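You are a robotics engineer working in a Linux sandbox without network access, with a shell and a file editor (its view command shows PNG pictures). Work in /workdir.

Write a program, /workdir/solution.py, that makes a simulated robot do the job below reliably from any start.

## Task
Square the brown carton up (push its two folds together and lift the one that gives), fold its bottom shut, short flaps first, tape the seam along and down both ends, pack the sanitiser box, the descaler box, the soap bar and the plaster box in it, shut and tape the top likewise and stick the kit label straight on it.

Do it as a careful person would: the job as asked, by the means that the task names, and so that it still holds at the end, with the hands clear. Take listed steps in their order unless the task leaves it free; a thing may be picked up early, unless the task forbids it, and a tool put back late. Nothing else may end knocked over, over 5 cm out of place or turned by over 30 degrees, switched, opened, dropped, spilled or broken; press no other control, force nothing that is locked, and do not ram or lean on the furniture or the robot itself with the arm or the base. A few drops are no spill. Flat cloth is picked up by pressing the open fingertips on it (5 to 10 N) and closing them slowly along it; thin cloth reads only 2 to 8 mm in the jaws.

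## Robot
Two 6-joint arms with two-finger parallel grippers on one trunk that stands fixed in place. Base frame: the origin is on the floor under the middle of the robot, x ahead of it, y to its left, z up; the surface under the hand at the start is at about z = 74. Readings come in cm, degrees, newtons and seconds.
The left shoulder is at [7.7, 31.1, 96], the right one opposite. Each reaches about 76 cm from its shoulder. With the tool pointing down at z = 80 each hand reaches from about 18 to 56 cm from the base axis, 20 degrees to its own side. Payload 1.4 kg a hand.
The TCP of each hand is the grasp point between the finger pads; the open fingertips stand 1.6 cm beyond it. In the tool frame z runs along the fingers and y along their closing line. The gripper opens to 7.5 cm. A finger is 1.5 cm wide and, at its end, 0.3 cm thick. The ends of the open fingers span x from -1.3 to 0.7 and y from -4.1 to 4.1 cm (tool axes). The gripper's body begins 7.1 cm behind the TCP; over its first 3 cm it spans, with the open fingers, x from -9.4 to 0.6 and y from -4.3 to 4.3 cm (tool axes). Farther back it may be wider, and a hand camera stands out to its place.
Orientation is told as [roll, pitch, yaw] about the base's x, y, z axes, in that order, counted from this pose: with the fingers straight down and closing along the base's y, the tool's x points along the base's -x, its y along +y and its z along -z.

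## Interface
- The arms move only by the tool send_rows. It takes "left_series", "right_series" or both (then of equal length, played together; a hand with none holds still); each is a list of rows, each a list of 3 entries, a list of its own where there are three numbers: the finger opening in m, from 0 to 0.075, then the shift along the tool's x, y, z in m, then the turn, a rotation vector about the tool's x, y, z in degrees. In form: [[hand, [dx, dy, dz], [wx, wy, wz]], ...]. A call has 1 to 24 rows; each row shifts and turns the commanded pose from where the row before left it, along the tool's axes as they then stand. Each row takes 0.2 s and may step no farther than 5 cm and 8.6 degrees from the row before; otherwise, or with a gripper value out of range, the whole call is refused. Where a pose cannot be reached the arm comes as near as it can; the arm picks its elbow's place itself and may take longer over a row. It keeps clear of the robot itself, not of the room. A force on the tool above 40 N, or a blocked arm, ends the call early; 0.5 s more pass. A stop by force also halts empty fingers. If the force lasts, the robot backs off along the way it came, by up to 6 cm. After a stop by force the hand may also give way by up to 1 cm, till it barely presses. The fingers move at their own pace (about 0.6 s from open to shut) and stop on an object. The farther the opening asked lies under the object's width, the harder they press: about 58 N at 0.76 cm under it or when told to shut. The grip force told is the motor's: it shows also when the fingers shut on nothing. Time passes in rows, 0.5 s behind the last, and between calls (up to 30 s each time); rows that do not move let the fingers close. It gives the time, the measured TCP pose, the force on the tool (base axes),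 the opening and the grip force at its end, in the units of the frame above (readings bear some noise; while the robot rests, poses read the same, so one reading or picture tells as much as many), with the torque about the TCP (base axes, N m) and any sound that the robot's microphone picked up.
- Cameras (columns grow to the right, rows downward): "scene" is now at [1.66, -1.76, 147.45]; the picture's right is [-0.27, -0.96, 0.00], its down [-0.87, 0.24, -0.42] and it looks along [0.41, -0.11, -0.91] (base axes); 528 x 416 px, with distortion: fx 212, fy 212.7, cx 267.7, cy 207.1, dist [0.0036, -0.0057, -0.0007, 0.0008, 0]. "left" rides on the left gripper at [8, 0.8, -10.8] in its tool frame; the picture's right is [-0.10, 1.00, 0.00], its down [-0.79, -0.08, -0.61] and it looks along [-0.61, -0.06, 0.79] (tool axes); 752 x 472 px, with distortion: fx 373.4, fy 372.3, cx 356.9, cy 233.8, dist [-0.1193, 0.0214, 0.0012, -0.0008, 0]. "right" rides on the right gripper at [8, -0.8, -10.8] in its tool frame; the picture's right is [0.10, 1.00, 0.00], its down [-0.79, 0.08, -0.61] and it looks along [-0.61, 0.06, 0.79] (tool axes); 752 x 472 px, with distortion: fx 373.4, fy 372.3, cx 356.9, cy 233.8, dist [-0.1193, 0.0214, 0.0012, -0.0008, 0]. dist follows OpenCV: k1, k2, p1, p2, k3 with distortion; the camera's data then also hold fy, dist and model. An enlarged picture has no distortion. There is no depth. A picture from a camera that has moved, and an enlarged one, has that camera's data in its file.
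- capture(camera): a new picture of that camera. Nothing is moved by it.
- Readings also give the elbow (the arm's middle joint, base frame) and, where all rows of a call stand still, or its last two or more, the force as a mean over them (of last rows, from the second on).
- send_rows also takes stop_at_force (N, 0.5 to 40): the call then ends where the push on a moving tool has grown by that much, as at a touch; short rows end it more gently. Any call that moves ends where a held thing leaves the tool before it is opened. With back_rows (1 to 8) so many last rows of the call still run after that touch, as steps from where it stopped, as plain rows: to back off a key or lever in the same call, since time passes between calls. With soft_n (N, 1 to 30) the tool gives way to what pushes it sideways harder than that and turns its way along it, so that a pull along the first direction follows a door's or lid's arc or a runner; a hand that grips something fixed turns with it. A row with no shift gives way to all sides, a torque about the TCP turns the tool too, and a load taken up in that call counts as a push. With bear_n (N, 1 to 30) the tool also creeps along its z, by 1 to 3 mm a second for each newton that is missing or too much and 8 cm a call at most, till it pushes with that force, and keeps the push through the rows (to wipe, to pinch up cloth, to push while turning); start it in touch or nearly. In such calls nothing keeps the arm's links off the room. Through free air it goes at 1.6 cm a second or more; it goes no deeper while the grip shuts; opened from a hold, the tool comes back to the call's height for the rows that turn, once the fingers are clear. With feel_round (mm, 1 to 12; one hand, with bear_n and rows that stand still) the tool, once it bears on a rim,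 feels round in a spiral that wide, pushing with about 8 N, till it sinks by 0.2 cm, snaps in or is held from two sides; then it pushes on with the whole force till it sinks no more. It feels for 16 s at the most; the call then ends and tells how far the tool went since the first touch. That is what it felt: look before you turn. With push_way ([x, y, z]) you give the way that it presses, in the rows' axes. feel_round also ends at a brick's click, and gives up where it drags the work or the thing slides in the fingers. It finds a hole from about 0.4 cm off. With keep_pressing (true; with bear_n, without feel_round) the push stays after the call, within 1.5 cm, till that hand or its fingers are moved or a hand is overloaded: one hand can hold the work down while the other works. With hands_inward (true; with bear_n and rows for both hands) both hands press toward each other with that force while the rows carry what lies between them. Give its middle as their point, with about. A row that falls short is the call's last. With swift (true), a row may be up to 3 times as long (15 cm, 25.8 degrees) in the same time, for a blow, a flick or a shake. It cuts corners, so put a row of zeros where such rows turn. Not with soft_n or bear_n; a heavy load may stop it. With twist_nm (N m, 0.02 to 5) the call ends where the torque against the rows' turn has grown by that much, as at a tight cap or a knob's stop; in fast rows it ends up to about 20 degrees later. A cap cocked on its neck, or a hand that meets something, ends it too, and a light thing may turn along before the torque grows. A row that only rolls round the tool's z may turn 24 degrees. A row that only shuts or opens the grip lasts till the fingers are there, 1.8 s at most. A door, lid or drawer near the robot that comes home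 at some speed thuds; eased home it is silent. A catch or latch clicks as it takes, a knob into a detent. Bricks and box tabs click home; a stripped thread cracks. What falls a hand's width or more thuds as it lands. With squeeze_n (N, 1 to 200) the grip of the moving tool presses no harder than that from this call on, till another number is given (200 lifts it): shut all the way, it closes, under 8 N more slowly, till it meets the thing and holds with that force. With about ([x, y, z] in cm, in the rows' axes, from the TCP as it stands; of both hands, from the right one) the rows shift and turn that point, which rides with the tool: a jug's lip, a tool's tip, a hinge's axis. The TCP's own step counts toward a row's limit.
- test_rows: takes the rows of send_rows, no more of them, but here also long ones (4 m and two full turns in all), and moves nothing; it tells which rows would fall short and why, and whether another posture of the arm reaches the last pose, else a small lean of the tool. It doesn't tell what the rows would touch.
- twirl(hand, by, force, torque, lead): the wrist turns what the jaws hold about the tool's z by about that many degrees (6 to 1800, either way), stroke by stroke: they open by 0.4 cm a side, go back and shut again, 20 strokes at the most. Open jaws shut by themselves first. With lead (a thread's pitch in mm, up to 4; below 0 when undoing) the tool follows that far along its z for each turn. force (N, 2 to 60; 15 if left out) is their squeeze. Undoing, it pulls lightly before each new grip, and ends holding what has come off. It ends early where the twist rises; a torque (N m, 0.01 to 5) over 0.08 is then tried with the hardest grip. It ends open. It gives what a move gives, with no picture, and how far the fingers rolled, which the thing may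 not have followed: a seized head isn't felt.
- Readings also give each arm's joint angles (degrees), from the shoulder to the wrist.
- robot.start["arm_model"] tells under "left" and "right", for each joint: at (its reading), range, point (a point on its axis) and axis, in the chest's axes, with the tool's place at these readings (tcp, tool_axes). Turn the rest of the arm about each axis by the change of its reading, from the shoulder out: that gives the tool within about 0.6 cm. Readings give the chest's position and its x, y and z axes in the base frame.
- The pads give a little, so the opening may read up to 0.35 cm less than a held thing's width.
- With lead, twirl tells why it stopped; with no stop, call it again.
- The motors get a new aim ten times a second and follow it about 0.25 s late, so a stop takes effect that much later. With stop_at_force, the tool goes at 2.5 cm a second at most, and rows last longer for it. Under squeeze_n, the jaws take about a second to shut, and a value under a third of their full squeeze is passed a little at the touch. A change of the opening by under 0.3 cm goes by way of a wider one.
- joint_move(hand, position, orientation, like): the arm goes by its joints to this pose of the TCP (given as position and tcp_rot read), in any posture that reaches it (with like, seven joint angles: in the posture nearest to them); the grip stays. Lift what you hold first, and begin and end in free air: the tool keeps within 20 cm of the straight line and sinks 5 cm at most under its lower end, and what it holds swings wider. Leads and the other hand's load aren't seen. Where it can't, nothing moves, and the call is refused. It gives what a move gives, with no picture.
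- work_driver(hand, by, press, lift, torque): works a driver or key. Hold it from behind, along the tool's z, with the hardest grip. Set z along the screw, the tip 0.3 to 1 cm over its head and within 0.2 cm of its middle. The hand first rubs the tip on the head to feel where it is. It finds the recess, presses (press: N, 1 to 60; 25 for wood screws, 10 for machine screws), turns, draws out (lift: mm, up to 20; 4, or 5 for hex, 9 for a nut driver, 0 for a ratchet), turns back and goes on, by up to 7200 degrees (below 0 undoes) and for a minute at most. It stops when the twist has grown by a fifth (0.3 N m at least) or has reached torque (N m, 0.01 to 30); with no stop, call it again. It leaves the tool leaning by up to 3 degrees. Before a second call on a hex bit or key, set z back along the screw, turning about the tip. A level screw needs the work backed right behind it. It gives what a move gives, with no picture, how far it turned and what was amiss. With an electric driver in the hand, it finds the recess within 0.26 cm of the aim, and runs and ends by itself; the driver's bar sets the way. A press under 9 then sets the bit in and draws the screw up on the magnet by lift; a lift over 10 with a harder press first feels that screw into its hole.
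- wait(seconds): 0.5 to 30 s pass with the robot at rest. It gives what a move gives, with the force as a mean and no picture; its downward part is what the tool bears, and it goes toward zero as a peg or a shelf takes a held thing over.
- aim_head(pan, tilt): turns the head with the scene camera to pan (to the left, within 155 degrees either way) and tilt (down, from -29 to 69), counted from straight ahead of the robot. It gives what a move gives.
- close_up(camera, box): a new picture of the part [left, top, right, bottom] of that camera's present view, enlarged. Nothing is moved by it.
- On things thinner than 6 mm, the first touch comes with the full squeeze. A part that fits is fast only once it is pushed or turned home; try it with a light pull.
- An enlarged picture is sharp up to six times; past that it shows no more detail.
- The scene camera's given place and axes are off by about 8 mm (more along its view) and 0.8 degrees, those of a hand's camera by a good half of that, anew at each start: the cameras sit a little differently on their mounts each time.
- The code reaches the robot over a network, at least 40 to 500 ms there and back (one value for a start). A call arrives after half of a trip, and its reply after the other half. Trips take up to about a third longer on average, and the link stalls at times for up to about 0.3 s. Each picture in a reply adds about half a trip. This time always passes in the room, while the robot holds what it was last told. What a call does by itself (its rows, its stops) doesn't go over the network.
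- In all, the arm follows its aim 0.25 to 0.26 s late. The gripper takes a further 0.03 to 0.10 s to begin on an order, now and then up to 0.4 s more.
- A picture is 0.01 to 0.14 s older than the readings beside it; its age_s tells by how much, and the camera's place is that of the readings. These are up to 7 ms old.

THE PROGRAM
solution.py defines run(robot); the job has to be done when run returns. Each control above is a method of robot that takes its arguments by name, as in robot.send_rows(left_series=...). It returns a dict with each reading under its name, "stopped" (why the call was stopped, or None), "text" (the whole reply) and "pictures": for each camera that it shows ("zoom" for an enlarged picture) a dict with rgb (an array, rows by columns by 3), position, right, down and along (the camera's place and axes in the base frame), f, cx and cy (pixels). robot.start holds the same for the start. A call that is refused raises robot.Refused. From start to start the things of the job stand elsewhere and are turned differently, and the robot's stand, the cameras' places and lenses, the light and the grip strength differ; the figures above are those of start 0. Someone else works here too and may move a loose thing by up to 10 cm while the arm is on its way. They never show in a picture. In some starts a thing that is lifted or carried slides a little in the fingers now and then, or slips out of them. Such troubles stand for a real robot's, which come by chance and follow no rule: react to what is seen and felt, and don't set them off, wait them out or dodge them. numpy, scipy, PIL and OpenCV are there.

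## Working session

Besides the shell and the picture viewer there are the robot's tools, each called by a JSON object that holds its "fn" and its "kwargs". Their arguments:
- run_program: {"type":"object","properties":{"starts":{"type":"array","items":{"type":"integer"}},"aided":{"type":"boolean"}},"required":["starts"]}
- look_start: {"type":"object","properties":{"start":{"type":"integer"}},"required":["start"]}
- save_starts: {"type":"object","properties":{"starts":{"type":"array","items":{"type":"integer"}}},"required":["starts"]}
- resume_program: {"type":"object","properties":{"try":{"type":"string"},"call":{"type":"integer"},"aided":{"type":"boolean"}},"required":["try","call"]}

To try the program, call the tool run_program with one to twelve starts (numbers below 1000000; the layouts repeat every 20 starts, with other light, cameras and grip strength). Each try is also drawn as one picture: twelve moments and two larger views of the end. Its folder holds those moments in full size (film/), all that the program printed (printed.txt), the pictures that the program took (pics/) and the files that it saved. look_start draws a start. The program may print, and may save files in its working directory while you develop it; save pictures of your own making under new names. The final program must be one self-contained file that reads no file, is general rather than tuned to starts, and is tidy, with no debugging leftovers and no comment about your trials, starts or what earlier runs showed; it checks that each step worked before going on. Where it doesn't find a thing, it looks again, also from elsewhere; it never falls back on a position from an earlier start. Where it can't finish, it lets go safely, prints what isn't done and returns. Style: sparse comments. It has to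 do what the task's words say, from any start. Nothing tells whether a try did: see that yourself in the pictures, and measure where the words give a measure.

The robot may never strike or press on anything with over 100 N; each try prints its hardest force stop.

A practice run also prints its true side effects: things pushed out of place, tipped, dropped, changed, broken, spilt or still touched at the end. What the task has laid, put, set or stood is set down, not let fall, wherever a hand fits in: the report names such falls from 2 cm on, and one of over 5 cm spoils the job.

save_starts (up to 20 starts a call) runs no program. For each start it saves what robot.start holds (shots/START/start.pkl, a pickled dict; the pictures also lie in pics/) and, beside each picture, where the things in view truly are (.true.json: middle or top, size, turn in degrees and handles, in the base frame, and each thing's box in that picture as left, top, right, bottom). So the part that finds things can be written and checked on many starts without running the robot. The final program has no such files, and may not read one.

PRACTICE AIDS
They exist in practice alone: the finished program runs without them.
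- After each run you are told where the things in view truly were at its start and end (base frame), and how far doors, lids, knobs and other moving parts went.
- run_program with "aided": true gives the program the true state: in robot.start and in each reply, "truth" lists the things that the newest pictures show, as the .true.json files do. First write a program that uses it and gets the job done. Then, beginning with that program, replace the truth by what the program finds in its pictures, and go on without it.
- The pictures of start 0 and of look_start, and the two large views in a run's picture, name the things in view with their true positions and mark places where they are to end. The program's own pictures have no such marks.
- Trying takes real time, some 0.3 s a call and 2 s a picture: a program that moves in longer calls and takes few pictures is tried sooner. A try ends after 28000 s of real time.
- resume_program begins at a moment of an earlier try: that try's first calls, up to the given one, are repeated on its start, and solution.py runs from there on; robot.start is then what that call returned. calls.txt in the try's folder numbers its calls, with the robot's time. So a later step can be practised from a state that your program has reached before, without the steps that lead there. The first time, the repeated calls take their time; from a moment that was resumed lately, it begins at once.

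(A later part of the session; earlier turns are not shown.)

```bash
cd /workdir; cat src/c_room.py src/d_sight.py src/f_watch.py
```

```text
# ---------------------------------------------------------------- room

TABLE = 74.0
Block = namedtuple('Block', 'centre R half')


class Place:
    """A frame on the table: u ahead along its yaw, v to the left of that."""

    def __init__(self, origin, yaw):
        self.o = vec(origin[0], origin[1], TABLE)
        self.yaw = float(yaw)
        self.R = Rz(yaw)
        self.u, self.v = self.R[:, 0], self.R[:, 1]

    def __call__(self, a, b, z=0.0):
        return self.o + a * self.u + b * self.v + z * Z

    def local(self, p):
        return (np.asarray(p, float) - self.o) @ self.R

    def outline(self, a, b, z=0.5):
        """Points round the rectangle that spans these two ranges."""
        corners = [self(a[i], b[j], z) for i, j in ((0, 0), (0, 1), (1, 1), (1, 0), (0, 0))]
        return np.vstack([np.linspace(p, q, 9) for p, q in zip(corners, corners[1:])])

    def toward(self, other, t):
        return Place(self.o + t * (other.o - self.o), self.yaw + t * wrap(other.yaw - self.yaw))

    def block(self, a, b, z):
        """The block that spans these three ranges."""
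        low, high = np.array([a, b, z], float).T
        return Block(self(*(low + high) / 2), self.R, (high - low) / 2)


def gaps(balls, blocks):
    """How far each block is from the nearest ball (x, y, z, radius)."""
    centres, axes, halves = (np.array(part) for part in zip(*blocks))
    out = abs((balls[None, :, :3] - centres[:, None]) @ axes) - halves[:, None]
    return (np.linalg.norm(np.maximum(out, 0), axis=2) + np.minimum(out.max(axis=2), 0) - balls[:, 3]).min(axis=1)


class Mover(Body):
    """The robot among the things that it knows of."""

    FINGER = np.array([(x, r, z, r) for z, r, back in ((1.1, 0.35, -0.6), (-0.8, 0.45, -2.4), (-2.6, 0.7, -4.2),
                                                       (-4.4, 0.95, -6.2), (-6.2, 1.2, -9.8))
                       for x in np.linspace(0.6 - r, back + r, 2 + int(-back / 3))])
    PALM = np.array([(x, y, -8.2, 1.9) for x in (-8.3, -4.6, -1) for y in (-3, 0, 3)]
                    + [(-4.6, 0, -12.5, 3.3), (1, 0, -12.6, 0.9), (4.5, 0, -12.6, 0.9), (8.2, 0, -12.3, 2)])
    DETOURS = [vec(*lift, 0, 0, 0) for lift in ((0, -12, 0), (0, -25, 5), (-20, -12, 0), (-35, -25, 10), (0, -30, 25))]

    def __init__(self, robot):
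        super().__init__(robot)
        self.things = {'table': [Block(vec(60, 0, TABLE - 20), np.eye(3), vec(60, 150, 20))],
                       'stand': [Block(vec(0, 0, 86), np.eye(3), vec(14.3, 60, 3.5)),
                                 Block(vec(0, 0, 120), np.eye(3), vec(4, 4, 40))]}
        self.loads = {name: np.zeros((0, 4)) for name in HANDS}

    def blocks(self, skip=()):
        return [block for key, blocks in self.things.items() if key not in skip for block in blocks]

    def gap(self, points, skip=()):
        """How near these points come to a thing that is on or by the table."""
        points = np.reshape(points, (-1, 3))
        return gaps(np.c_[points, np.zeros(len(points))], self.blocks(('table', *skip))).min()

    def balls(self, name, q, grip):
        (_, elbow, bend, wrist, p), R = self.hands[name].arm.chain(q)
        finger = self.FINGER + vec(0, grip / 2, 0, 0)
        hand = np.vstack([finger, finger * vec(1, -1, 1, 1), self.PALM, self.loads[name]])
        hand[:, :3] = p + hand[:, :3] @ R.T
        motor = wrist + 4.5 * np.cross(unit(wrist - bend), Rz(self.hands[name].arm.side * q[0]) @ Y)
        arm = [np.r_[wrist, 4.5], np.r_[motor, 4], np.r_[bend, 5]]
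        arm += [np.r_[bend + t * (elbow - bend), 4.2] for t in (0.25, 0.5, 0.75, 1)]
        return np.vstack([hand, arm])

    def clearance(self, name, qs, grip, skip=(), beside=None):
        """The gaps from an arm in these postures to each block and to the other arm, where that stands or will."""
        balls = np.vstack([self.balls(name, q, grip) for q in qs])
        found = gaps(balls, self.blocks(skip))
        if 'arm' in skip:
            return found
        other = self.hands[OTHER[name]]
        way = other.complete(beside or other.goal, other.goal)
        theirs = self.balls(other.name, other.arm.solve(way.p, way.R)[0], way.grip)
        return np.r_[found, (distance.cdist(balls[:, :3], theirs[:, :3]) - balls[:, 3:] - theirs[:, 3]).min() - 2]

    def ease(self, name, ways, skip=(), beside=None):
        """How freely a hand can take these ways: its joints' room in degrees, or five for each cm of gap."""
        hand = self.hands[name]
        qs, rooms = zip(*[hand.arm.solve(way.p, way.R) for way in ways])
        if min(rooms) < -5:
            return min(rooms) - 50
        return min(14, *rooms, 5 * self.clearance(name, qs, max(way.grip or 0 for way in ways), skip, beside).min())

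    def choose(self, name, options, ways_of, skip=(), beside=None):
        return max(options, key=lambda option: self.ease(name, ways_of(option), skip, beside))

    def route(self, name, way, skip=()):
        """Ways from where the hand is to this one, round whatever is between."""
        hand = self.hands[name]
        arm, way = hand.arm, hand.complete(way, hand.goal)
        first, last = (arm.solve(w.p, w.R)[0] for w in (hand.goal, way))
        grip = max(way.grip, hand.opening)
        wanted = np.minimum(3.5, self.clearance(name, [first, last], grip, skip)) - 0.3

        def detours(q):
            p, R = arm.pose(q)
            lifts = [lifted for lifted, room in (arm.solve(p + by * Z, R) for by in (7, 15)) if room > 1]
            return [[]] + [[via] for via in lifts + [np.clip(q + d, arm.LOW + 4, arm.HIGH - 4) for d in self.DETOURS]]
        paths = [[first, *a, *b, last] for a in detours(first) for b in detours(last)]
        best = (-np.inf, None)
        for path in sorted(paths, key=lambda path: abs(np.diff(path, axis=0))[:, :3].sum()):
            qs = [q for a, b in zip(path, path[1:]) for q in np.linspace(a, b, 2 + int(abs(b - a).max() / 3))]
            best = max(best, ((self.clearance(name, qs, grip, skip) - wanted).min(), path), key=lambda pair: pair[0])
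            if best[0] >= 0:
                break
        return hand.swing(*[Way(*arm.pose(q), way.force, way.torque, way.grip) for q in best[1][1:-1]], way)

    def travel(self, name, way, skip=(), **options):
        self.move(**{name: self.route(name, way, skip)}, **options)


# ---------------------------------------------------------------- pictures

# hue, its spread, least and most saturation, and a chroma that is enough under a highlight
CARD, TAPE, SLATE = (31, 13, 0.24, 0.58, 9), (29, 13, 0.58, 2, 9), (220, 40, 0.075, 0.5, 9)
RED, GREEN = (0, 14, 0.45, 2, 0.13), (140, 30, 0.33, 2, 0.1)
BLUE, ORANGE = (222, 22, 0.45, 2, 0.12), (24, 11, 0.56, 2, 0.36)
GREY = 0.42


def step(x, width):
    return np.clip(0.5 + x / width, 0, 1)


def cuboid(centre, R, half):
    return centre + np.array([(i, j, k) for i in (-1, 1) for j in (-1, 1) for k in (-1, 1)]) * half @ R.T


def climb(score, start, steps, rounds=2):
    """The nearby values with the highest score."""
    best = np.array(start, float)
    for k in range(rounds):
        simplex = best + np.vstack([0 * best, np.diag(steps) * (-0.5) ** k])
        best = optimize.minimize(lambda x: -score(x), best, method='Nelder-Mead',
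                                 options={'initial_simplex': simplex, 'maxfev': 45 * len(best), 'xatol': 0.03,
                                          'fatol': np.inf}).x
    return best


def white_of(rgb):
    """The colour that grey has in a picture of a mostly grey room."""
    pixels = np.asarray(rgb, float).reshape(-1, 3)
    pixels = pixels[(pixels.min(axis=1) > 40) & (pixels.max(axis=1) < 245)]
    light = pixels.mean(axis=1, keepdims=True)
    return np.median(pixels / light, axis=0) * np.median(light) / GREY


class View:
    """A picture, with its colour cast taken out and its camera's pose corrected for the mount."""

    def __init__(self, picture, mount=np.zeros(6), white=255.0):
        self.picture = picture
        self.rgb = cv2.GaussianBlur((np.asarray(picture['rgb']) / white).astype(np.float32), (0, 0), 0.7)
        self.hue, self.saturation, self.value = cv2.split(cv2.cvtColor(self.rgb, cv2.COLOR_RGB2HSV))
        self.light = np.log(self.rgb.mean(axis=2) + 0.03)
        self.clear = np.ones_like(self.light)
        self.size = vec(*self.light.shape[::-1])
        self.f, self.centre = picture['f'], vec(picture['cx'], picture['cy'])
        self.remount(mount)

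    def remount(self, mount):
        axes = frame(vec(*self.picture['along']), vec(*self.picture['right']))
        self.eye, self.R = self.picture['position'] + axes @ mount[:3], axes @ rot(mount[3:])
        return self

    def project(self, points):
        local = (np.asarray(points, float) - self.eye) @ self.R
        return self.centre + self.f * local[..., :2] / np.maximum(local[..., 2:], 1)

    def scale(self, point):
        """Pixels for each cm at this point."""
        return self.f / max(1, (point - self.eye) @ self.R[:, 2])

    def lift(self, pixels, z):
        """The points at this height that are seen at these pixels."""
        rays = ((np.asarray(pixels, float) - self.centre) / self.f) @ self.R[:, :2].T + self.R[:, 2]
        return self.eye + rays * (z - self.eye[2]) / rays[..., 2:]

    def box(self, points):
        """The part of the picture round these points, in the picture's own shape."""
        pixels = self.project(points)
        low, high = pixels.min(axis=0), pixels.max(axis=0)
        half = min(0.5, ((high - low) / self.size).max() / 2) * self.size
        middle = np.clip((low + high) / 2, half, self.size - half)
        return np.r_[middle - half, middle + half].round().astype(int).tolist()

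    def tint(self, colour):
        hue, spread, least, most, chroma = colour
        strong = np.maximum(step(self.saturation - least, 0.08), step(self.saturation * self.value - chroma, 0.04))
        return (step(spread - abs(wrap(self.hue - hue)), 6) * strong * step(most - self.saturation, 0.08)
                * step(self.value - 0.07, 0.04)).astype(np.float32)

    def sample(self, image, points):
        pixels = self.project(points)
        return ndimage.map_coordinates(image, [pixels[..., 1], pixels[..., 0]], order=1)

    def cover(self, solids):
        """The pixels that these convex solids, each given by its corners, take up."""
        canvas = np.zeros(self.light.shape, np.uint8)
        for corners in solids:
            hull = cv2.convexHull(np.clip(16 * self.project(corners), -1e6, 1e6).round().astype(np.int32))
            cv2.fillConvexPoly(canvas, hull, 1, shift=4)
        return canvas

    def hide(self, solids=(), balls=()):
        canvas = self.cover(solids)
        for ball in balls:
            cv2.circle(canvas, self.project(ball[:3]).astype(int).tolist(), int(ball[3] * self.scale(ball[:3])), 1, -1)
        self.clear[canvas > 0] = 0

    def total(self, image, solids):
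        canvas = self.cover(solids)
        return cv2.mean(image, canvas)[0] * cv2.countNonZero(canvas)

    def share(self, mask, solids):
        """How much of what can be seen of these solids lies in the mask."""
        return self.total(mask * self.clear, solids) / max(1, self.total(self.clear, solids))

    def blobs(self, mask, z, join=0.5, thin=0.3):
        """The patches of a mask, largest first, each as its area in cm2 and its pixels."""
        scale = self.scale(self.lift(self.size / 2, z))
        mask = (mask * self.clear > 0.5).astype(np.uint8)
        for operation, width in (cv2.MORPH_CLOSE, join), (cv2.MORPH_OPEN, thin):
            kernel = cv2.getStructuringElement(cv2.MORPH_ELLIPSE, (int(width * scale) | 1,) * 2)
            mask = cv2.morphologyEx(mask, operation, kernel)
        _, labels, stats, centres = cv2.connectedComponentsWithStats(mask)
        return [(stats[k, 4] / self.scale(self.lift(centres[k], z)) ** 2, np.argwhere(labels == k)[:, ::-1])
                for k in 1 + np.argsort(-stats[1:, 4])[:8]]

    def patch(self, pixels):
        """The mask of the hull of these pixels."""
        canvas = np.zeros_like(self.light)
        return cv2.fillConvexPoly(canvas, cv2.convexHull(pixels.astype(np.int32)), 1)

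    def centred(self, solids_of, pose, pixels, z):
        """The pose (x, y, ...) shifted so that its solids lie over these pixels."""
        target = self.lift(pixels.mean(axis=0), z)
        pose = np.r_[target[:2], pose[2:]]
        moments = cv2.moments(self.cover(solids_of(pose)))
        if moments['m00']:
            pose[:2] += (target - self.lift(vec(moments['m10'], moments['m01']) / moments['m00'], z))[:2]
        return pose

    def edges(self):
        """A function that tells how clear an edge runs through points along given ways, from 0 to 1."""
        scale = self.scale(self.lift(self.size / 2, TABLE + 8))
        smooth = cv2.GaussianBlur(self.light, (0, 0), 0.08 * scale)
        gy, gx = (scale * g for g in np.gradient(smooth))
        tensor = [cv2.GaussianBlur(g, (0, 0), 0.16 * scale) for g in (gx * gx, gx * gy, gy * gy)]
        tensor = np.dstack(tensor + [self.clear])

        def strength(points, ways):
            pixels = self.project(points)
            along = self.project(points + ways) - pixels
            length = np.linalg.norm(along, axis=1) + 1e-6
            c, s = along.T / length
            xx, xy, yy, clear = cv2.remap(tensor, pixels[None].astype(np.float32), None, cv2.INTER_LINEAR)[0].T
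            across = np.sqrt(np.maximum(0, (xx - yy) * (s * s - c * c) - 4 * xy * s * c))
            return across / (across + 0.25), clear * length / scale
        return strength


# ---------------------------------------------------------------- looking

class Watcher(Mover):
    """The robot with its cameras and what it has last seen."""

    PARK = {name: Way(vec(26, 47 * side, 102), Rz(30 * side) @ Ry(-15) @ DOWN) for name, side in ((LEFT, 1), (RIGHT, -1))}
    PLATE = cuboid(vec(0, 0, 86), np.eye(3), vec(16.5, 31, 3.5))
    HAND_EYE, HAND_GAZE = vec(8, 0, -10.8), frame(vec(-0.61, 0, 0.79), X)
    REGIONS = [(vec(46, -14, TABLE), vec(28, 56, 0)), (vec(42, 16, TABLE), vec(24, 32, 4)),
               (vec(50, -52, TABLE), vec(26, 40, 0))]
    POSTURES = [(-20, 35, 100, 60, 45, 95), (0, 0, 100, 65, 70, 5), (25, -5, 100, 65, 70, -20), (55, 40, 60, 30, 55, 45),
                (45, 55, 70, 5, 55, 50), (55, 45, 80, 10, 50, -15), (50, -5, 155, -30, 70, -95), (15, 35, 80, 50, 55, -30),
                (-5, 30, 85, 70, 70, -70)]
    MOUNT_SPREAD, ZERO_SPREAD = vec(0.6, 0.6, 0.9, 0.7, 0.7, 0.7), vec(0.9, 0.5, 0.5, 1.7, 1.5, 1.3)

    def __init__(self, robot):
        super().__init__(robot)
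        self.mount, self.white, self.whole = np.zeros(6), 255.0, None
        self.carton = self.gun = self.label = self.edge = None
        self.goods, self.board = {}, []
        self.match = 1.0

    def park(self, *names):
        for name in names or HANDS:
            if norm(self.hands[name].goal.p - self.PARK[name].p) > 0.5:
                self.travel(name, self.PARK[name], step=4)

    def look(self, centre, half):
        """An enlarged picture from the head, with the robot itself blanked out."""
        box = self.whole.box(cuboid(centre, np.eye(3), half * np.ones(3)))
        view = View(self.call('close_up', camera='scene', box=box)['pictures']['zoom'], self.mount, self.white)
        view.hide([self.PLATE])
        for name, hand in self.hands.items():
            shoulder, elbow = hand.arm.chain(hand.q)[0][:2]
            view.hide(balls=self.balls(name, hand.q, hand.opening) + vec(0, 0, 0, 1.1))
            view.hide(balls=np.c_[np.linspace(shoulder, elbow, 6), np.full(6, 5.5)])
        return view

    def glance(self, name, target):
        """A picture from a hand's camera, taken from above a point."""
        eye = vec(np.clip(target[0] - 6, 28, 42), target[1], TABLE + 34)
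        axes = [frame(target - eye, X) @ Rz(roll) @ self.HAND_GAZE.T for roll in range(0, 360, 30)]
        ways = [Way(eye - R @ self.HAND_EYE, R, grip=7.5) for R in axes]
        self.travel(name, self.choose(name, ways, lambda way: [way]), hold=2)
        height, width = self.robot.start['pictures'][name]['rgb'].shape[:2]
        picture = self.call('close_up', camera=name, box=[0, 0, width, height])['pictures']['zoom']
        self.park(name)
        return View(picture, white=white_of(picture['rgb']))

    def sweep(self):
        """Pictures of the whole table, first from the head and then from the hands."""
        self.park()
        for region in self.REGIONS:
            yield self.look(*region)
        for name, x, y in (LEFT, 30, 5), (LEFT, 50, 10), (LEFT, 36, 32), (RIGHT, 42, -20), (RIGHT, 42, -52):
            yield self.glance(name, vec(x, y, TABLE))

    def seek(self, what, find, half, last=None, views=()):
        """Finds a thing where it last was or else anywhere on the table, and then looks at it closely."""
        found = find(self.look(last.o + 3 * Z, half)) if last else None
        if found and norm(found.o - last.o) < 3:
            return found
        for view in itertools.chain(views, self.sweep()):
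            found = find(view)
            if found:
                return find(self.look(found.o + 3 * Z, half)) or found
        raise Trouble(f'the {what} was not found')

    def calibrate(self):
        """Corrects the head camera's pose and the joints' zeros until the fingertips show where the arms have them."""
        seen, errors, spread = [], np.zeros((3, 6)), np.vstack([self.MOUNT_SPREAD, self.ZERO_SPREAD, self.ZERO_SPREAD])

        def misses(values):
            mount, *zeros = values.reshape(3, 6)
            found = [(view.remount(mount).project(arm.pose(q + zeros[arm.side > 0])[0]) - pixel) / scale
                     for view, pixel, scale, arm, q in seen]
            return np.r_[np.ravel(found) / 0.25, 0.6 * values / spread.ravel()]
        self.things['unseen'] = [Block(vec(50, 0, TABLE), np.eye(3), vec(50, 100, 8))]
        for name, hand in self.hands.items():
            for q in self.POSTURES:
                self.travel(name, Way(*hand.arm.pose(vec(*q)), grip=0), step=4, hold=2)
                view = self.look(hand.fingertip, vec(6, 6, 0))
                pixel = find_fingertip(view, *hand.arm.pose(hand.q + errors[1 + (name == RIGHT)]), 3.5)
                if pixel is not None:
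                    seen.append((view, pixel, view.scale(hand.p), hand.arm, hand.q))
                    errors = optimize.least_squares(misses, np.zeros(18), loss='soft_l1').x.reshape(3, 6)
                    self.mount = errors[0]
            self.park(name)
        del self.things['unseen']
        fit = optimize.least_squares(misses, errors.ravel(), loss='cauchy')
        if (np.hypot(*fit.fun[:-18].reshape(-1, 2).T) < 2).sum() < 10:
            raise Trouble('the fingertips were not found in the pictures')
        self.mount, self.left.arm.offsets, self.right.arm.offsets = fit.x.reshape(3, 6)

    def survey(self):
        self.move(**{name: hand.swing(self.PARK[name]) for name, hand in self.hands.items()})
        self.call('aim_head', pan=-12, tilt=60)
        picture = self.call('capture', camera='scene')['pictures']['scene']
        self.white = white_of(picture['rgb'])
        self.whole = View(picture)
        if not self.left.arm.offsets.any():
            self.calibrate()
        self.whole.remount(self.mount)
        table, left, right = (self.look(*region) for region in self.REGIONS)
        self.see_flat([table])
        self.see_gun([right, table])
        self.see_label([left, table])
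        self.board = [self.see_good(name, BOARD, [left, table]) for name in GOODS]
        self.edge = find_edge(table, self.carton)
        self.things['wall'] = [find_wall(right, self.gun).block((0, 30), (-80, 80), (0, 120))]
        table.hide([cuboid(block.centre, block.R, block.half + 1.5) for key in ('carton', 'gun', *GOODS)
                    for block in self.things[key]])
        leaflet = find_leaflet(table)
        if leaflet:
            axes = leaflet.R @ Ry(22)
            self.things['leaflet'] = [Block(leaflet.o + axes @ vec(5, 0, 15), axes, vec(5, 22.5, 16))]

    def keep(self, carton):
        self.carton, self.things['carton'] = carton, carton.blocks()
        return carton

    def see_flat(self, views=()):
        self.match = 0.95
        return self.keep(self.seek('flat carton', find_flat, vec(21, 21, 0), self.carton, views))

    def see_carton(self, *guesses, flaps=(), corners=(), by_tape=False):
        """Fits the carton anew, as whichever of the guesses suits it best."""
        guesses = guesses or [self.carton]
        for half, turns in (19, (0,)), (32, range(-80, 100, 20)):
            fit = CartonFit(self.look(guesses[0].middle, vec(half, half, 6)))
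            carton = max((fit.fit(guess, flaps, corners, guess.yaw + vec(*turns)) for guess in guesses),
                         key=lambda one: fit.score(one) + (by_tape and 10 * fit.tape_score(one)))
            self.match = fit.match(carton)
            if self.match > 0.86:
                return self.keep(carton) if half < 20 else self.refit(carton, flaps)
            self.park()
        raise Trouble('the carton does not look as it should')

    def refit(self, carton, flaps=()):
        return self.keep(CartonFit(self.look(carton.middle, vec(19, 19, 6))).fit(carton, flaps))

    def confirm_carton(self):
        """Just before a touch: the carton must still be where it was seen."""
        fit = CartonFit(self.look(self.carton.middle, vec(21, 21, 6)))
        if fit.match(self.carton) < self.match - 0.07:
            now = fit.fit(self.carton, yaws=[self.carton.yaw])
            if norm(now.o - self.carton.o) > 1.2 or abs(now.yaw - self.carton.yaw) > 6:
                raise Trouble('the carton has been moved')

    def confirm(self, what, find, place, half):
        """Just before a grasp: a thing that shows must not be elsewhere than it was."""
        now = find(self.look(place.o + 3 * Z, half + vec(8, 8, 0)))
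        if now and norm(now.o - place.o) > 1.5:
            raise Trouble(f'the {what} has been moved')

    def keep_gun(self, gun):
        self.gun = gun
        self.things['gun'] = [gun.block((-6.2, 7), (-1.5, 1.5), (-9, 4.6)), gun.block((7, 18.2), (-3, 8), (-9, 5.8)),
                              gun.block((18, 24.6), (-4.6, 1), (-9, 5.4))]
        return gun

    def see_gun(self, views=()):
        return self.keep_gun(self.seek('tape gun', find_gun, vec(20, 20, 0), self.gun, views))

    def see_label(self, views=()):
        self.label = self.seek('label', find_label, vec(12, 12, 5), self.label, views)
        self.things['feeder'] = [self.label.block((-2.2, 9.8), (-6, 6), (-9, LABEL_HEIGHT))]
        return self.label

    def keep_good(self, good):
        self.goods[good.name], self.things[good.name] = good, [good.shape]
        return good

    def see_good(self, name, floor, views=()):
        return self.keep_good(self.seek(name, lambda view: find_good(view, name, floor), vec(9, 9, 0),
                                        self.goods.get(name), views))


class Worker(Watcher):
    """Tries steps again, with the hands brought clear in between."""

    def __init__(self, robot):
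        super().__init__(robot)
        self.rescue = None

    def insist(self, step, *arguments, tries=3):
        for attempt in range(1, tries + 1):
            try:
                return step(*arguments)
            except Trouble as trouble:
                print(f"{step.__name__.replace('_', ' ')}, try {attempt}: {trouble}")
                self.back_off()
        raise Trouble(f"'{step.__name__.replace('_', ' ')}' failed {tries} times")

    def back_off(self):
        """Sets down what is carried, lets go and parks, as far as each of these can be done."""
        rescue, self.rescue = self.rescue, None
        for action, *arguments in ((self.relax,), (rescue or self.relax,), (self.withdraw, LEFT), (self.withdraw, RIGHT),
                                   (self.park, LEFT), (self.park, RIGHT)):
            with contextlib.suppress(Trouble):
                action(*arguments)

    def relax(self):
        self.move(step=1.5, **{name: Way(hand.p, hand.R, 0 * Z if hand.goal.force[2] < 0 else hand.goal.force * Z)
                               for name, hand in self.hands.items()})

    def withdraw(self, name):
        hand = self.hands[name]
        self.loads[name] = self.loads[name][:0]
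        if self.clearance(name, [hand.q], hand.opening, ('arm', 'stand')).min() < 4:
            self.set_grip(name, min(7.5, hand.opening + 1.5))
            self.move(step=1.5, **{name: Way(hand.p - 6 * hand.R[:, 2] + 2 * Z)})

    def go(self, name, ways, **options):
        self.move(**{name: ways}, **options)
```

```bash
cd /workdir; cat src/g_tube.py src/k_job.py; cat /tmp/c6.py; cat tools/cal2.py
```

```text
# ---------------------------------------------------------------- from the flat carton to a standing tube

def left_fold(tube):
    return Place(tube(-10 - SHORT * cos(tube.corner), 0), tube.yaw)


def thin(toward, angle):
    """Tool axes that lean over the flat side of the fingers."""
    return lean(toward, angle, Rz(90) @ toward)


class Squarer(Worker):
    """Squares the flat carton up and stands it on its top end."""

    FLAT = Place((46, -19), -92)
    BARE = ('table', 'carton', 'arm')

    def __init__(self, robot):
        super().__init__(robot)
        self.spot = None

    def room(self, points, skip=()):
        """How near points come to the things, the board under the goods included."""
        board = [good.block((-6.3, 6.3), (-4.5, 4.5), (-9, BOARD)) for good in self.board]
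        points = np.reshape(points, (-1, 3))
        return min(gaps(np.c_[points, np.zeros(len(points))], board).min(), self.gap(points, skip))

    def inside(self, points):
        """How far the outermost of these points lies behind the table's front edge."""
        return self.edge.local(points)[..., 0].min()

    def grip_card(self, *names):
        self.move(hold=3, squeeze_n=200, **{name: self.hands[name].goal._replace(grip=0) for name in names})
        self.call('wait', seconds=0.5)
        if not all(0.1 < self.hands[name].opening < 0.6 for name in names):
            raise Trouble('a flap is not in the jaws as it should be')

    def postures(self, flat):
        """For each touch on a carton that lay like this, the tool's freest axes and how free they are."""
        at = left_fold(flat)
        out = (at(17, 0) - self.left.arm.base) * vec(1, 1, 0)
        touches = [(LEFT, [(16.5, -10.2, 0.3), (16, -13.3, 2.2)],
                    [thin(Rz(turn) @ at.v, angle) for turn in (-20, -30) for angle in (50, 44, 39)]),
                   (RIGHT, [(22, -12, 0)], [thin(at.v, angle) for angle in (38, 30)]),
                   (LEFT, [(17, 0, 1)], [lean(out, 30, -out), lean(out, 40, -out), lean(out, 50, Rz(-90) @ out)]),
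                   (RIGHT, [(35.5, -4, 0)], [thin(-at.u, angle) for angle in (20, 10)]),
                   (RIGHT, [(20, -4, 13)], [thin(-at.u, angle) for angle in (18, 28)])]
        for name, spots, options in touches:
            yield max(((min(8, self.ease(name, [tip(at(*spot), R) for spot in spots], self.BARE)), R) for R in options),
                      key=lambda pair: pair[0])

    def flat_ease(self, flat, least=-10):
        """How freely a flat carton that lay here could be opened."""
        at = left_fold(flat)
        ease = min(8, 5 * self.inside([at(22, -14.5), at(36.5, -4)]),
                   4 * self.room(flat.outline((-17.3, 17.3), (-12.2, 12.2)), self.BARE) + 3)
        postures = self.postures(flat)
        for _ in range(5):
            if ease > least:
                ease = min(ease, next(postures)[0])
        return ease

    def best_flat(self):
        best = (-np.inf, None)
        places = [Place((x, y), yaw) for x in range(36, 53) for y in range(-36, -7, 2) for yaw in range(-115, -69, 5)]
        for cost, place in sorted(((0.12 * norm(place.o - self.FLAT.o) + 0.06 * abs(place.yaw - self.FLAT.yaw), place)
                                   for place in places), key=lambda pair: pair[0]):
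            if 8 - cost > best[0]:
                worth = self.flat_ease(self.carton.changed(place), best[0] + cost) - cost
                best = max(best, (worth, place), key=lambda pair: pair[0])
        return self.carton.changed(best[1])

    def lay_out(self):
        """Slides the flat carton to where both hands can work on it."""
        self.park()
        self.see_flat()
        goal = None
        for stroke in range(6):
            ease = self.flat_ease(self.carton) if abs(wrap(self.carton.yaw - self.FLAT.yaw)) < 26 else -np.inf
            if ease > 4:
                return
            goal = goal or self.best_flat()
            if ease > min(5, self.flat_ease(goal) - 3) - stroke:
                return
            self.slide(goal)
            self.see_flat()
        raise Trouble('the flat carton does not slide into place')

    def slide(self, goal):
        """One stroke toward a place, with two fingertips pressed on the flat carton."""
        flat, skip = self.carton, self.BARE

        def path(bulge):
            return [Place(place.o + bulge * sin(180 * t), place.yaw) for t in np.linspace(0, 1, 13)
                    for place in [flat.toward(goal, t)]]

        def free(bulge):
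            gap = [min(self.room(place.outline((-17.3, 17.3), (-12.2, 12.2)), skip), self.inside(place.o) - 8, 2)
                   for place in path(bulge)]
            return min(gap[2:-1]) + np.mean(gap) - 0.03 * norm(bulge)
        places = path(max((vec(x, y, 0) for x in range(-12, 7, 3) for y in range(-9, 10, 3)), key=free))
        places = [place for place in places if abs(place.yaw - flat.yaw) < 58]
        middle = places[len(places) // 2]

        def ways(name, spot, angle, press=0.0):
            toward = middle(*spot) - self.hands[name].arm.base
            R = lean(vec(*toward[:2], 0) + 25 * self.hands[name].arm.side * Y, angle, -X)
            points = [place(*spot, 0.9) for place in places]
            drags = [0.45 * press * unit(b - a + 1e-9) for a, b in zip(points, points[1:])]
            return [tip(point, R, drag - press * Z, 0) for point, drag in zip(points, [ZERO] + drags)]

        def worth(name, spot, angle):
            track = ways(name, spot, angle)
            return (min(10, self.ease(name, track[::3] + track[-1:], skip), 3 * self.inside([w.p for w in track]) - 3)
                    - 0.08 * angle - 0.25 * norm(middle(*spot) - middle.o + 8 * self.hands[name].arm.side * Y))
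        spots = [(a, b) for a in (-14, -10, -6, 2, 6, 10, 14) for b in (-9, -4, 0, 4, 9)]
        best = {name: {spot: max((worth(name, spot, angle), angle) for angle in (20, 30, 42)) for spot in spots}
                for name in HANDS}
        pairs = [(a, b) for a in spots for b in spots if (middle(*a) - middle(*b))[1] > 11
                 and all((place(*a) - place(*b))[1] > 8 for place in places)]
        pair = max(pairs, key=lambda pair: min(best[LEFT][pair[0]][0], best[RIGHT][pair[1]][0])
                   + 0.2 * (best[LEFT][pair[0]][0] + best[RIGHT][pair[1]][0]))
        tracks = {name: ways(name, spot, best[name][spot][1], 7) for name, spot in zip(HANDS, pair)}
        for name, track in tracks.items():
            self.travel(name, Way(track[0].p + 3 * Z, track[0].R, grip=0))
        self.confirm_carton()
        self.move(step=1, hold=1, **{name: [Way(track[0].p), track[0]] for name, track in tracks.items()})
        self.move(step=1.2, hold=2, **{name: track[1:] for name, track in tracks.items()})
        self.move(step=1.5, **{name: [Way(hand.p), Way(hand.p + 5 * Z)] for name, hand in self.hands.items()})
        self.keep(flat.changed(places[-1]))
        self.park()

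    def crack(self):
        """Bends the upper long flap of the bottom end up, so that a finger can pin the one below it."""
        self.lay_out()
        at = left_fold(self.carton)
        _, prying, holding, _, _ = (R for _, R in self.postures(self.carton))
        push, upright = unit(at(17, 0) - at(22, -12)), thin(at.v, 0)

        def hold(force):
            return tip(at(17, 0, 1.4), holding, -11 * Z - force * push)

        def finger(b, z, R, force=ZERO):
            return tip(at(22, b, z), R, force, 0)

        def lifting(angle):
            along, up = np.interp(angle, (0, 35, 65), (5, 3, 2)), np.interp(angle, (0, 13, 80), (0, 3.5, 7))
            force = along * (push * cos(angle) - Z * sin(angle)) + up * (push * sin(angle) + Z * cos(angle))
            return finger(-5 - 6.8 * cos(angle), 0.4 + 6.8 * sin(angle), prying, force)
        self.travel(LEFT, tip(at(17, 0, 4), holding, grip=0))
        self.travel(RIGHT, finger(-13.9, 2, upright), hold=2)
        self.settle(*HANDS)
        self.confirm_carton()
        self.move(left=tip(at(17, 0, 1.4), holding), step=1)
        self.move(left=[hold(0), hold(3)], step=0.7)
        self.touch(RIGHT, finger(-13.9, -1, upright))
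        table = at.local(self.right.fingertip)[2]
        for above in 0.3, 0.5:
            self.move(right=[finger(-13.7, table + above, upright), finger(-12.3, table + above, upright, 3 * push)],
                      step=0.5, hold=1)
            edge = at.local(self.right.fingertip)[1]
            if edge > -13.1:
                break
        if not -13.3 < edge < -11.3:
            raise Trouble("the fingertip has not found the flap's edge")
        self.move(right=finger(edge + 0.4, table + 0.1, prying, 5 * push), step=1)
        self.move(right=[lifting(angle) for angle in (6, 13, 20, 28, 36, 44)], step=0.7)
        self.call('wait', seconds=3)
        self.move(right=finger(-12.5, 3.6, prying), step=1)
        self.move(left=[tip(at(17, 0, 1), holding), tip(at(11, 0, 8), holding)],
                  right=finger(-14, 8, thin(at.v, 15)), step=2)
        self.park()
        if self.see_carton(self.carton.changed(flaps={PORT: -25}), flaps={PORT: (-60, 0)}).flaps[PORT] > -14:
            raise Trouble('the flap did not come up')

    def open_up(self):
        """Pins the lower layer, pushes the right fold toward the left one and lifts it."""
        self.park()
        seeing = {'flaps': {PORT: (-60, 0)}, 'corners': (3.5, 25, 50, 70, 90)}
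        carton = self.see_carton(**seeing)
        if carton.corner > 45:
            return
        at = left_fold(carton)
        wedge, _, _, low, high = (R for _, R in self.postures(carton))
        push = unit(at(16.5, -9) - at(34, -4))

        def pin(force=ZERO):
            return tip(at(16.5, -10.2, 0.3), wedge, force - 12 * Z)

        def lifting(angle, effort=1.0):
            up, along = push * sin(angle) + Z * cos(angle), push * cos(angle) - Z * sin(angle)
            force = np.interp(angle, (0, 45, 90), (5, 4, 1)) * along + np.interp(angle, (0, 25, 135), (1, 3, 4)) * up
            point = at(20 + 14 * cos(angle) + np.interp(angle, (0, 60), (0, 0.4)), -4,
                       0.35 + 14 * sin(angle) - np.interp(angle, (0, 15, 90), (0.5, 1, 1.5)))
            R = low if angle < 20 else thin(-at.u, 12) if angle < 70 else high
            return tip(point, R, effort * force, 0)
        if carton.corner < 12:
            first = [tip(at(35.5, -4, 4), low, grip=0), tip(at(35.5, -4, 0.1), low), tip(at(34, -4, 0.1), low, 5 * push)]
        else:
            start = lifting(carton.corner, 0)
            first = [start._replace(p=start.p + 3 * at.u + 2 * Z), start._replace(p=start.p + at.u), start]
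        self.travel(LEFT, tip(at(14, -13.3, 8), wedge, grip=0))
        self.travel(RIGHT, first[0])
        self.move(left=tip(at(16, -13.3, 2.2), wedge), right=first[0])
        self.settle(*HANDS)
        self.confirm_carton()
        self.move(left=[tip(at(16.5, -10.2, 1), wedge), pin(10 * Z)], right=first[1], step=1)
        self.move(left=pin(), step=1)
        self.move(left=pin(-3 * push), right=first[2], step=0.5)
        self.move(right=[lifting(angle) for angle in (10, 25, 45, 65, 85, 97) if angle > carton.corner], step=0.8)
        self.call('wait', seconds=3)
        self.move(right=[lifting(angle, 0) for angle in (90, 75, 60, 45)], step=1)
        self.move(left=[tip(at(16.5, -10.2, 0.6), wedge), tip(at(16, -14, 4), wedge)], step=1)
        self.keep(carton.changed(Place(at(10 + SHORT * cos(62), 0), at.yaw), 62))
        self.park()
        if self.see_carton(**seeing).corner < 45:
            raise Trouble('the carton has not opened')

    def choose_spot(self):
        """Where the carton will stand: in good reach of both hands, with room round it."""
        def worth(spot):
            skip = ('carton', 'gun', 'stand')
            free = min(self.room(spot.outline((-12, 12), (-9, 9)), skip) - 1,
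                       self.gap(spot.outline((-14, 4), (-9, 15), 5), skip),
                       self.gap(spot.outline((0, 20), (-4, 4), 8), skip),
                       self.inside(spot(-7.5, 0)))
            return 3 * min(free, 1.5) - 0.3 * norm(spot.o - vec(43, -18, TABLE))
        spots = [Place((x, y), np.interp(y, (-26, -17), (-31, -24))) for x in range(38, 49) for y in range(-27, -14)]
        self.spot = max(spots, key=worth)

    def stand(self):
        """Takes the tube by its bent flap and stands it, bottom end up, on the spot."""
        self.park()
        standing = self.carton.changed(self.spot, stance=INVERTED)
        guesses = [self.carton, standing if self.carton.stance == LYING else self.carton.changed(stance=LYING)]
        tube = self.see_carton(*guesses, flaps={PORT: (-60, 0)})
        if tube.stance == INVERTED:
            return
        out = Z * cos(tube.flaps[PORT]) - Y * sin(tube.flaps[PORT])
        standing = tube.changed(self.spot, stance=INVERTED)
        corners = (tube.solids().reshape(-1, 3) - tube.middle) @ tube.axes

        def poses(lift):
            between = []
            for t in np.linspace(0, 1, 9):
                place = tube.toward(standing, t)
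                R = place.R @ Rx(90 - 90 * t)
                between.append((place(0, 0, lift - (corners @ R[2]).min()), R))
            return [(tube.middle, tube.axes)] + between + [(standing.middle, standing.axes)]
        path = max(map(poses, (2, 4, 6, 9)),
                   key=lambda path: min(1.5, self.room([p + corners @ R.T for p, R in path[2:-2]], ('carton',))))

        def ways(slant, shift):
            pinch = shift * X + SHORT * vec(cos(tube.corner), sin(tube.corner), 0) + 5.05 * Z + 4.6 * out
            axes = frame(X * sin(slant) - out * cos(slant), -X)
            held = [Way(p + R @ pinch, R @ axes, grip=0) for p, R in path]
            clear = [Way(p + R @ (pinch + 3.5 * out - 5 * axes[:, 2]), R @ axes, grip=4) for p, R in (path[0], path[-1])]
            return clear[:1] + held + clear[1:]
        name, *grasp = max(itertools.product(HANDS, (60, 50, 40, 30, 20, 0), (-3, -6.5)),
                           key=lambda option: self.ease(option[0], ways(*option[1:]), ('carton', 'arm')))
        before, first, *carried, last, after = ways(*grasp)
        self.travel(name, before)
        self.confirm_carton()
        self.go(name, first._replace(grip=4), step=1.5, hold=2)
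        self.settle(name)
        self.grip_card(name)
        self.go(name, carried, step=2, hold=2)
        self.settle(name)
        self.go(name, raised(last, -0.4), step=0.7, hold=2)
        self.set_grip(name, 4)
        self.go(name, after, step=1.5)
        self.keep(standing)
        self.park()
        if self.see_carton(standing, tube, flaps={PORT: (-60, 0)}).stance != INVERTED:
            raise Trouble('the tube does not stand')


# ---------------------------------------------------------------- the job

def plan(job):
    """The parts of the job in their order, each with its steps."""
    shut = [(job.start_near_flap,), (job.shut_short_flaps,), (job.bend_long_flap, LEFT), (job.bend_long_flap, RIGHT)]
    return ([('find the things', [(job.survey,), (job.choose_spot,)]),
             ('square the carton up', [(job.crack,), (job.open_up,), (job.stand,), (job.true_up,)]),
             ('fold the bottom shut', shut), ('tape the bottom', [(job.tape,)]),
             ('turn the carton over', [(job.turn_over,), (job.splay,)])]
            + [(f'pack the {name}', [(job.pack, name)]) for name in GOODS]
            + [('fold the top shut', shut), ('tape the top', [(job.tape,)]),
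               ('stick the label on', [(job.stick_label,)]), ('put the tape gun back', [(job.return_gun,)])])


def run(robot):
    job = Packer(robot)
    parts = plan(job)
    try:
        while parts:
            for step in parts[0][1]:
                job.insist(*step)
            del parts[0]
        print('The carton is packed, taped and labelled.')
    except Trouble as trouble:
        with contextlib.suppress(Trouble):
            job.insist(job.return_gun, tries=1)
            del parts[-1]
        print(f"Stopped: {trouble}. Not done: {', '.join(words for words, _ in parts)}.")
import sys; sys.path.insert(0,'/workdir/tools'); from cal2 import *
sts=6,0,15; D={}
for st in sts:
    a=data(st); s2,pts=more(f'104_start{st}'); prev={n:ARMS[n].solve(*Watcher.PARK[n][:2])[0] for n in HANDS}
    for d in s2: d['lead']=np.clip((d['q']-prev[d['name']])/3,-1,1); prev[d['name']]=d['q']
    for d in a: d['lead']=np.clip(3*d.get('lead',0*d['q']),-1,1)
    D[st]=([d for d in a if d['kind']=='see' and d['pixel'] is not None]+s2,[d for d in a if d['kind']=='touch' and low(d['p'],d['R'])<1],pts)
    for d in D[st][0]+D[st][1]: d['g']=gravity(ARMS[d['name']],d['q'])
G=dict(bias=(3,1),sag=(6,vec(.3,.3,.3,2,2,2)),back=(6,1),gsign=(6,1),gear=(6,.02))
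L=dict(mount=(6,SP[:6]),off=(12,SP[6:]),f=(1,.01),base=(6,.2),tool=(6,.2),trot=(6,2),brot=(6,.6),gear2=(12,.01),back2=(12,.5))
idx={}; n=0; sd=[]
for k,(m,s) in G.items(): idx[k]=slice(n,n+m); n+=m; sd+=list(s*np.ones(m))
for st in sts:
    for k,(m,s) in L.items(): idx[k,st]=slice(n,n+m); n+=m; sd+=list(s*np.ones(m))
sd=np.array(sd)
ST={st:pickle.load(open(f'/workdir/shots/{st}/start.pkl','rb')) for st in sts}; Q0={(st,n):Hand(n,ST[st]).q for st in sts for n in HANDS}
REF=(lambda st,n:Q0[st,n]) if sys.argv[1]=='s' else lambda st,n:vec(*eval(sys.argv[1]))
def res(x,st):
    g=lambda k:x[idx[k]]; l=lambda k:x[idx[k,st]]; see,to,pts=D[st]
    def pose(d):
        i=HANDS.index(d['name']); a=ARMS[d['name']]; h=lambda k:l(k).reshape(2,-1)[i]
        p,R=a.pose(d['q']+h('off')+d['g']*g('sag')-d['lead']*(g('back')+h('back2'))+np.tanh(d['g']/.2)*g('gsign')+(g('gear')+h('gear2'))*(d['q']-vec(0,30,100,30,90,0)))
        qr=REF(st,d['name']); p=p-(a.pose(qr+h('off'))[0]-a.pose(qr)[0])
        B=rot(h('brot')); return a.base+B@(p+R@h('tool')-a.base)+h('base'),B@R@rot(h('trot'))
    def proj(v,P):
        v.remount(l('mount')); return (v.project(P)-v.centre)*(1+l('f'))+v.centre
    a=[(proj(d['view'],p+R@g('bias'))-d['pixel'])/d['view'].scale(p) for d in see for p,R in [pose(d)]]
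    return np.ravel(a),np.array([low(*pose(d)) for d in to]),np.ravel([(proj(v,P)-px)/v.scale(P) for v,px,P in pts])
R0=[];J=[];kind=[]
for st in sts:
    r=res(np.zeros(n),st); r0=np.concatenate(r); kind+=[i for i,q in enumerate(r) for _ in q]; j=np.zeros((len(r0),n))
    for k,sl in idx.items():
        if type(k)==str or k[1]==st:
            for c in range(sl.start,sl.stop): e=np.zeros(n); e[c]=.01*sd[c]; j[:,c]=(np.concatenate(res(e,st))-r0)/.01
    R0.append(r0); J.append(j)
r0=np.concatenate(R0); J=np.vstack(J); kind=np.array(kind); sig=vec(.1,.1,.15)[kind]
def fit(names,show=()):
    c=np.concatenate([np.arange(n)[sl] for k,sl in idx.items() if (k if type(k)==str else k[0]) in names]); A=J[:,c]/sig[:,None]; b=r0/sig; x=np.zeros(len(c))
    for it in range(30): w=1/(1+((b+A@x)/2.5)**2); H=A.T@(A*w[:,None])+np.eye(len(c)); x=-np.linalg.solve(H,A.T@(w*b))
    r=b+A@x; ev=(6.25*np.log(1+(r/2.5)**2)).sum()+x@x+np.linalg.slogdet(H)[1]; X_=np.zeros(n); X_[c]=x*sd[c]
    print('+'.join(names[2:]).ljust(22),'ev %.0f'%ev,'mad',[round(float(1.48*np.median(abs(r*sig)[kind==i])),2) for i in range(3)],*[np.round(X_[idx[k]],2).tolist() for k in show if k in G],*[np.round(X_[idx[k,st]],3 if k in('f','gear2') else 1).tolist() for k in show if k in L for st in sts])
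    return ev
print(sys.argv[1]); fit(['mount','off','back']); fit(['mount','off','back','base'],['base'])
if len(sys.argv)>2:
    for k in 'sag','gear','tool','bias','gsign': fit(['mount','off','back','base',k],[k])
    fit(['mount','off','back','base','sag'],['off','mount'])
import sys; sys.path.insert(0,'/workdir/tools'); from cal import *
def light(v):
    v.__dict__={k:x for k,x in v.__dict__.items() if k in('size','f','centre','eye','R','picture')}; v.picture={k:x for k,x in v.picture.items() if k!='rgb'}; return v
def more(run):
    f=f'/tmp/more{run}.pkl'
    try: return pickle.load(open(f,'rb'))
    except FileNotFoundError: pass
    Ls=dbg.read_looks(S,run+'/'); see=[]; pts=[]; cal=[L for L in Ls if L['by']=='calibrate']
    for k,L in enumerate(cal):
        n=HANDS[k>=len(cal)//2]; p,R,_=L['hands'][n]; v=dbg.view_of(S,L); px=find_fingertip(v,p,R,3.5)
        if px is not None: see.append(dict(kind='see',name=n,q=ARMS[n].solve(p,R)[0],p=p,R=R,pixel=px,mount=L['mount'],view=light(v)))
    for L in [L for L in Ls if L['by']=='seek'][:10]:
        v=dbg.view_of(S,L); T=L['T']; got=[]
        c=find_flat(v) if v.f<1700 else None
        if c:
            d,dy,_,_=dbg.carton_error(S,c,T); h=c(0,-5.05,0); t=Place(h+c.R@d*vec(1,1,0),c.yaw+dy)
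            got+=[(c(a,b-5.05,.7),t(a,b,.7)) for a in (-17,17) for b in (-7,17)]
        for n in GOODS:
            g=find_good(v,n,BOARD) if n in T else None
            if g: got.append((g(0,0,BOARD+g.size[2]),vec(*T[n]['centre'][:2],TABLE+BOARD+g.size[2])))
        g=find_label(v) if 'kit label' in T else None
        if g: got.append((g(0,0,7.5),vec(*T['kit label']['centre'][:2],81.5)))
        pts+=[(v,v.project(a),b) for a,b in got if norm(a-b)<3]; light(v)
    pickle.dump((see,pts),open(f,'wb')); return see,pts
def gravity(a,q):
    (sh,el,be,wr,p),R=a.chain(q); J=a.jacobian(q); g=np.zeros(6)
    for m,at,n in (10,wr+R@vec(2,0,6),6),(4,be,3),(10,(be+el)/2,3),(12,(sh+el)/2,2): g[:n]+=(J.T@np.r_[-Z*m,np.cross(at-p,-Z*m)])[:n]/100
    return g
def true(d,off,sys_):
    a=ARMS[d['name']]
    if 'g' not in d: d['g']=gravity(a,d['q'])
    return a.pose(d['q']+off[HANDS.index(d['name'])]+d['g']*sys_[3:9])
def rsee(d,mount,off,sys_):
    p,R=true(d,off,sys_); v=d['view'].remount(mount); return (v.project(p+R@sys_[:3])-d['pixel'])/v.scale(p)
def rpt(pt,mount): v,px,P=pt; v.remount(mount); return (v.project(P)-px)/v.scale(P)
SP=np.r_[.6,.6,.9,.7,.7,.7,np.tile(vec(.9,.5,.5,1.7,1.5,1.3),2)]
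if __name__=='__main__':
    sts=6,0,15; D={}
    for st in sts:
        a=data(st); s2,pts=more(f'104_start{st}'); D[st]=([d for d in a if d['kind']=='see' and d['pixel'] is not None],s2,[d for d in a if d['kind']=='touch' and low(d['p'],d['R'])<1],pts)
    def parts(x):
        for k,st in enumerate(sts):
            y=x[9+18*k:27+18*k]; m,off=y[:6],y[6:].reshape(2,6); s1,s2,to,pts=D[st]
            yield st,y,np.array([rsee(d,m,off,x) for d in s1]),np.array([rsee(d,m,off,x) for d in s2]),np.array([low(*true(d,off,x)) for d in to]),np.array([rpt(p,m) for p in pts])
    def res(x): return np.concatenate([np.r_[a.ravel()/.12,b.ravel()/.12,t/.1,p.ravel()/.15,y/SP] for _,y,a,b,t,p in parts(x)]+[x[:9]/vec(1,1,1,.3,.3,.3,2,2,2)])
    x=np.zeros(63)
    for it in range(2):
        r0=res(x); J=np.array([(res(x+.01*e)-r0)/.01 for e in np.eye(63)]).T; dx=0*x; prior=np.array([0]*len(r0))
        for k in range(30): w=1/np.sqrt(1+((r0+J@dx)/2.5)**2); dx=-np.linalg.lstsq(J*w[:,None],r0*w,rcond=None)[0]
        x=x+dx
    print('sd',np.sqrt(np.diag(np.linalg.inv(J.T@J)))[:9]*10); print('tip bias',np.round(x[:3]*10,1),'mm; sag deg/10Nm',x[3:9]*10)
    rms=lambda a:round(float(np.sqrt(np.mean(a**2))),2)
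    for st,y,a,b,t,p in parts(x): print(st,'rms',rms(a),rms(b),rms(t),rms(p),len(b),len(p),y[:6],y[6:12],y[12:])
    for st,y,a,b,t,p in parts(x): print(st,'cal',' '.join('%d,%d'%tuple(np.round(10*r)) for r in b),'\n  touch',np.round(t*10).astype(int),'\n  pts',np.round(10*np.hypot(*p.T)).astype(int))
    pickle.dump(x,open('/tmp/calx.pkl','wb'))
```

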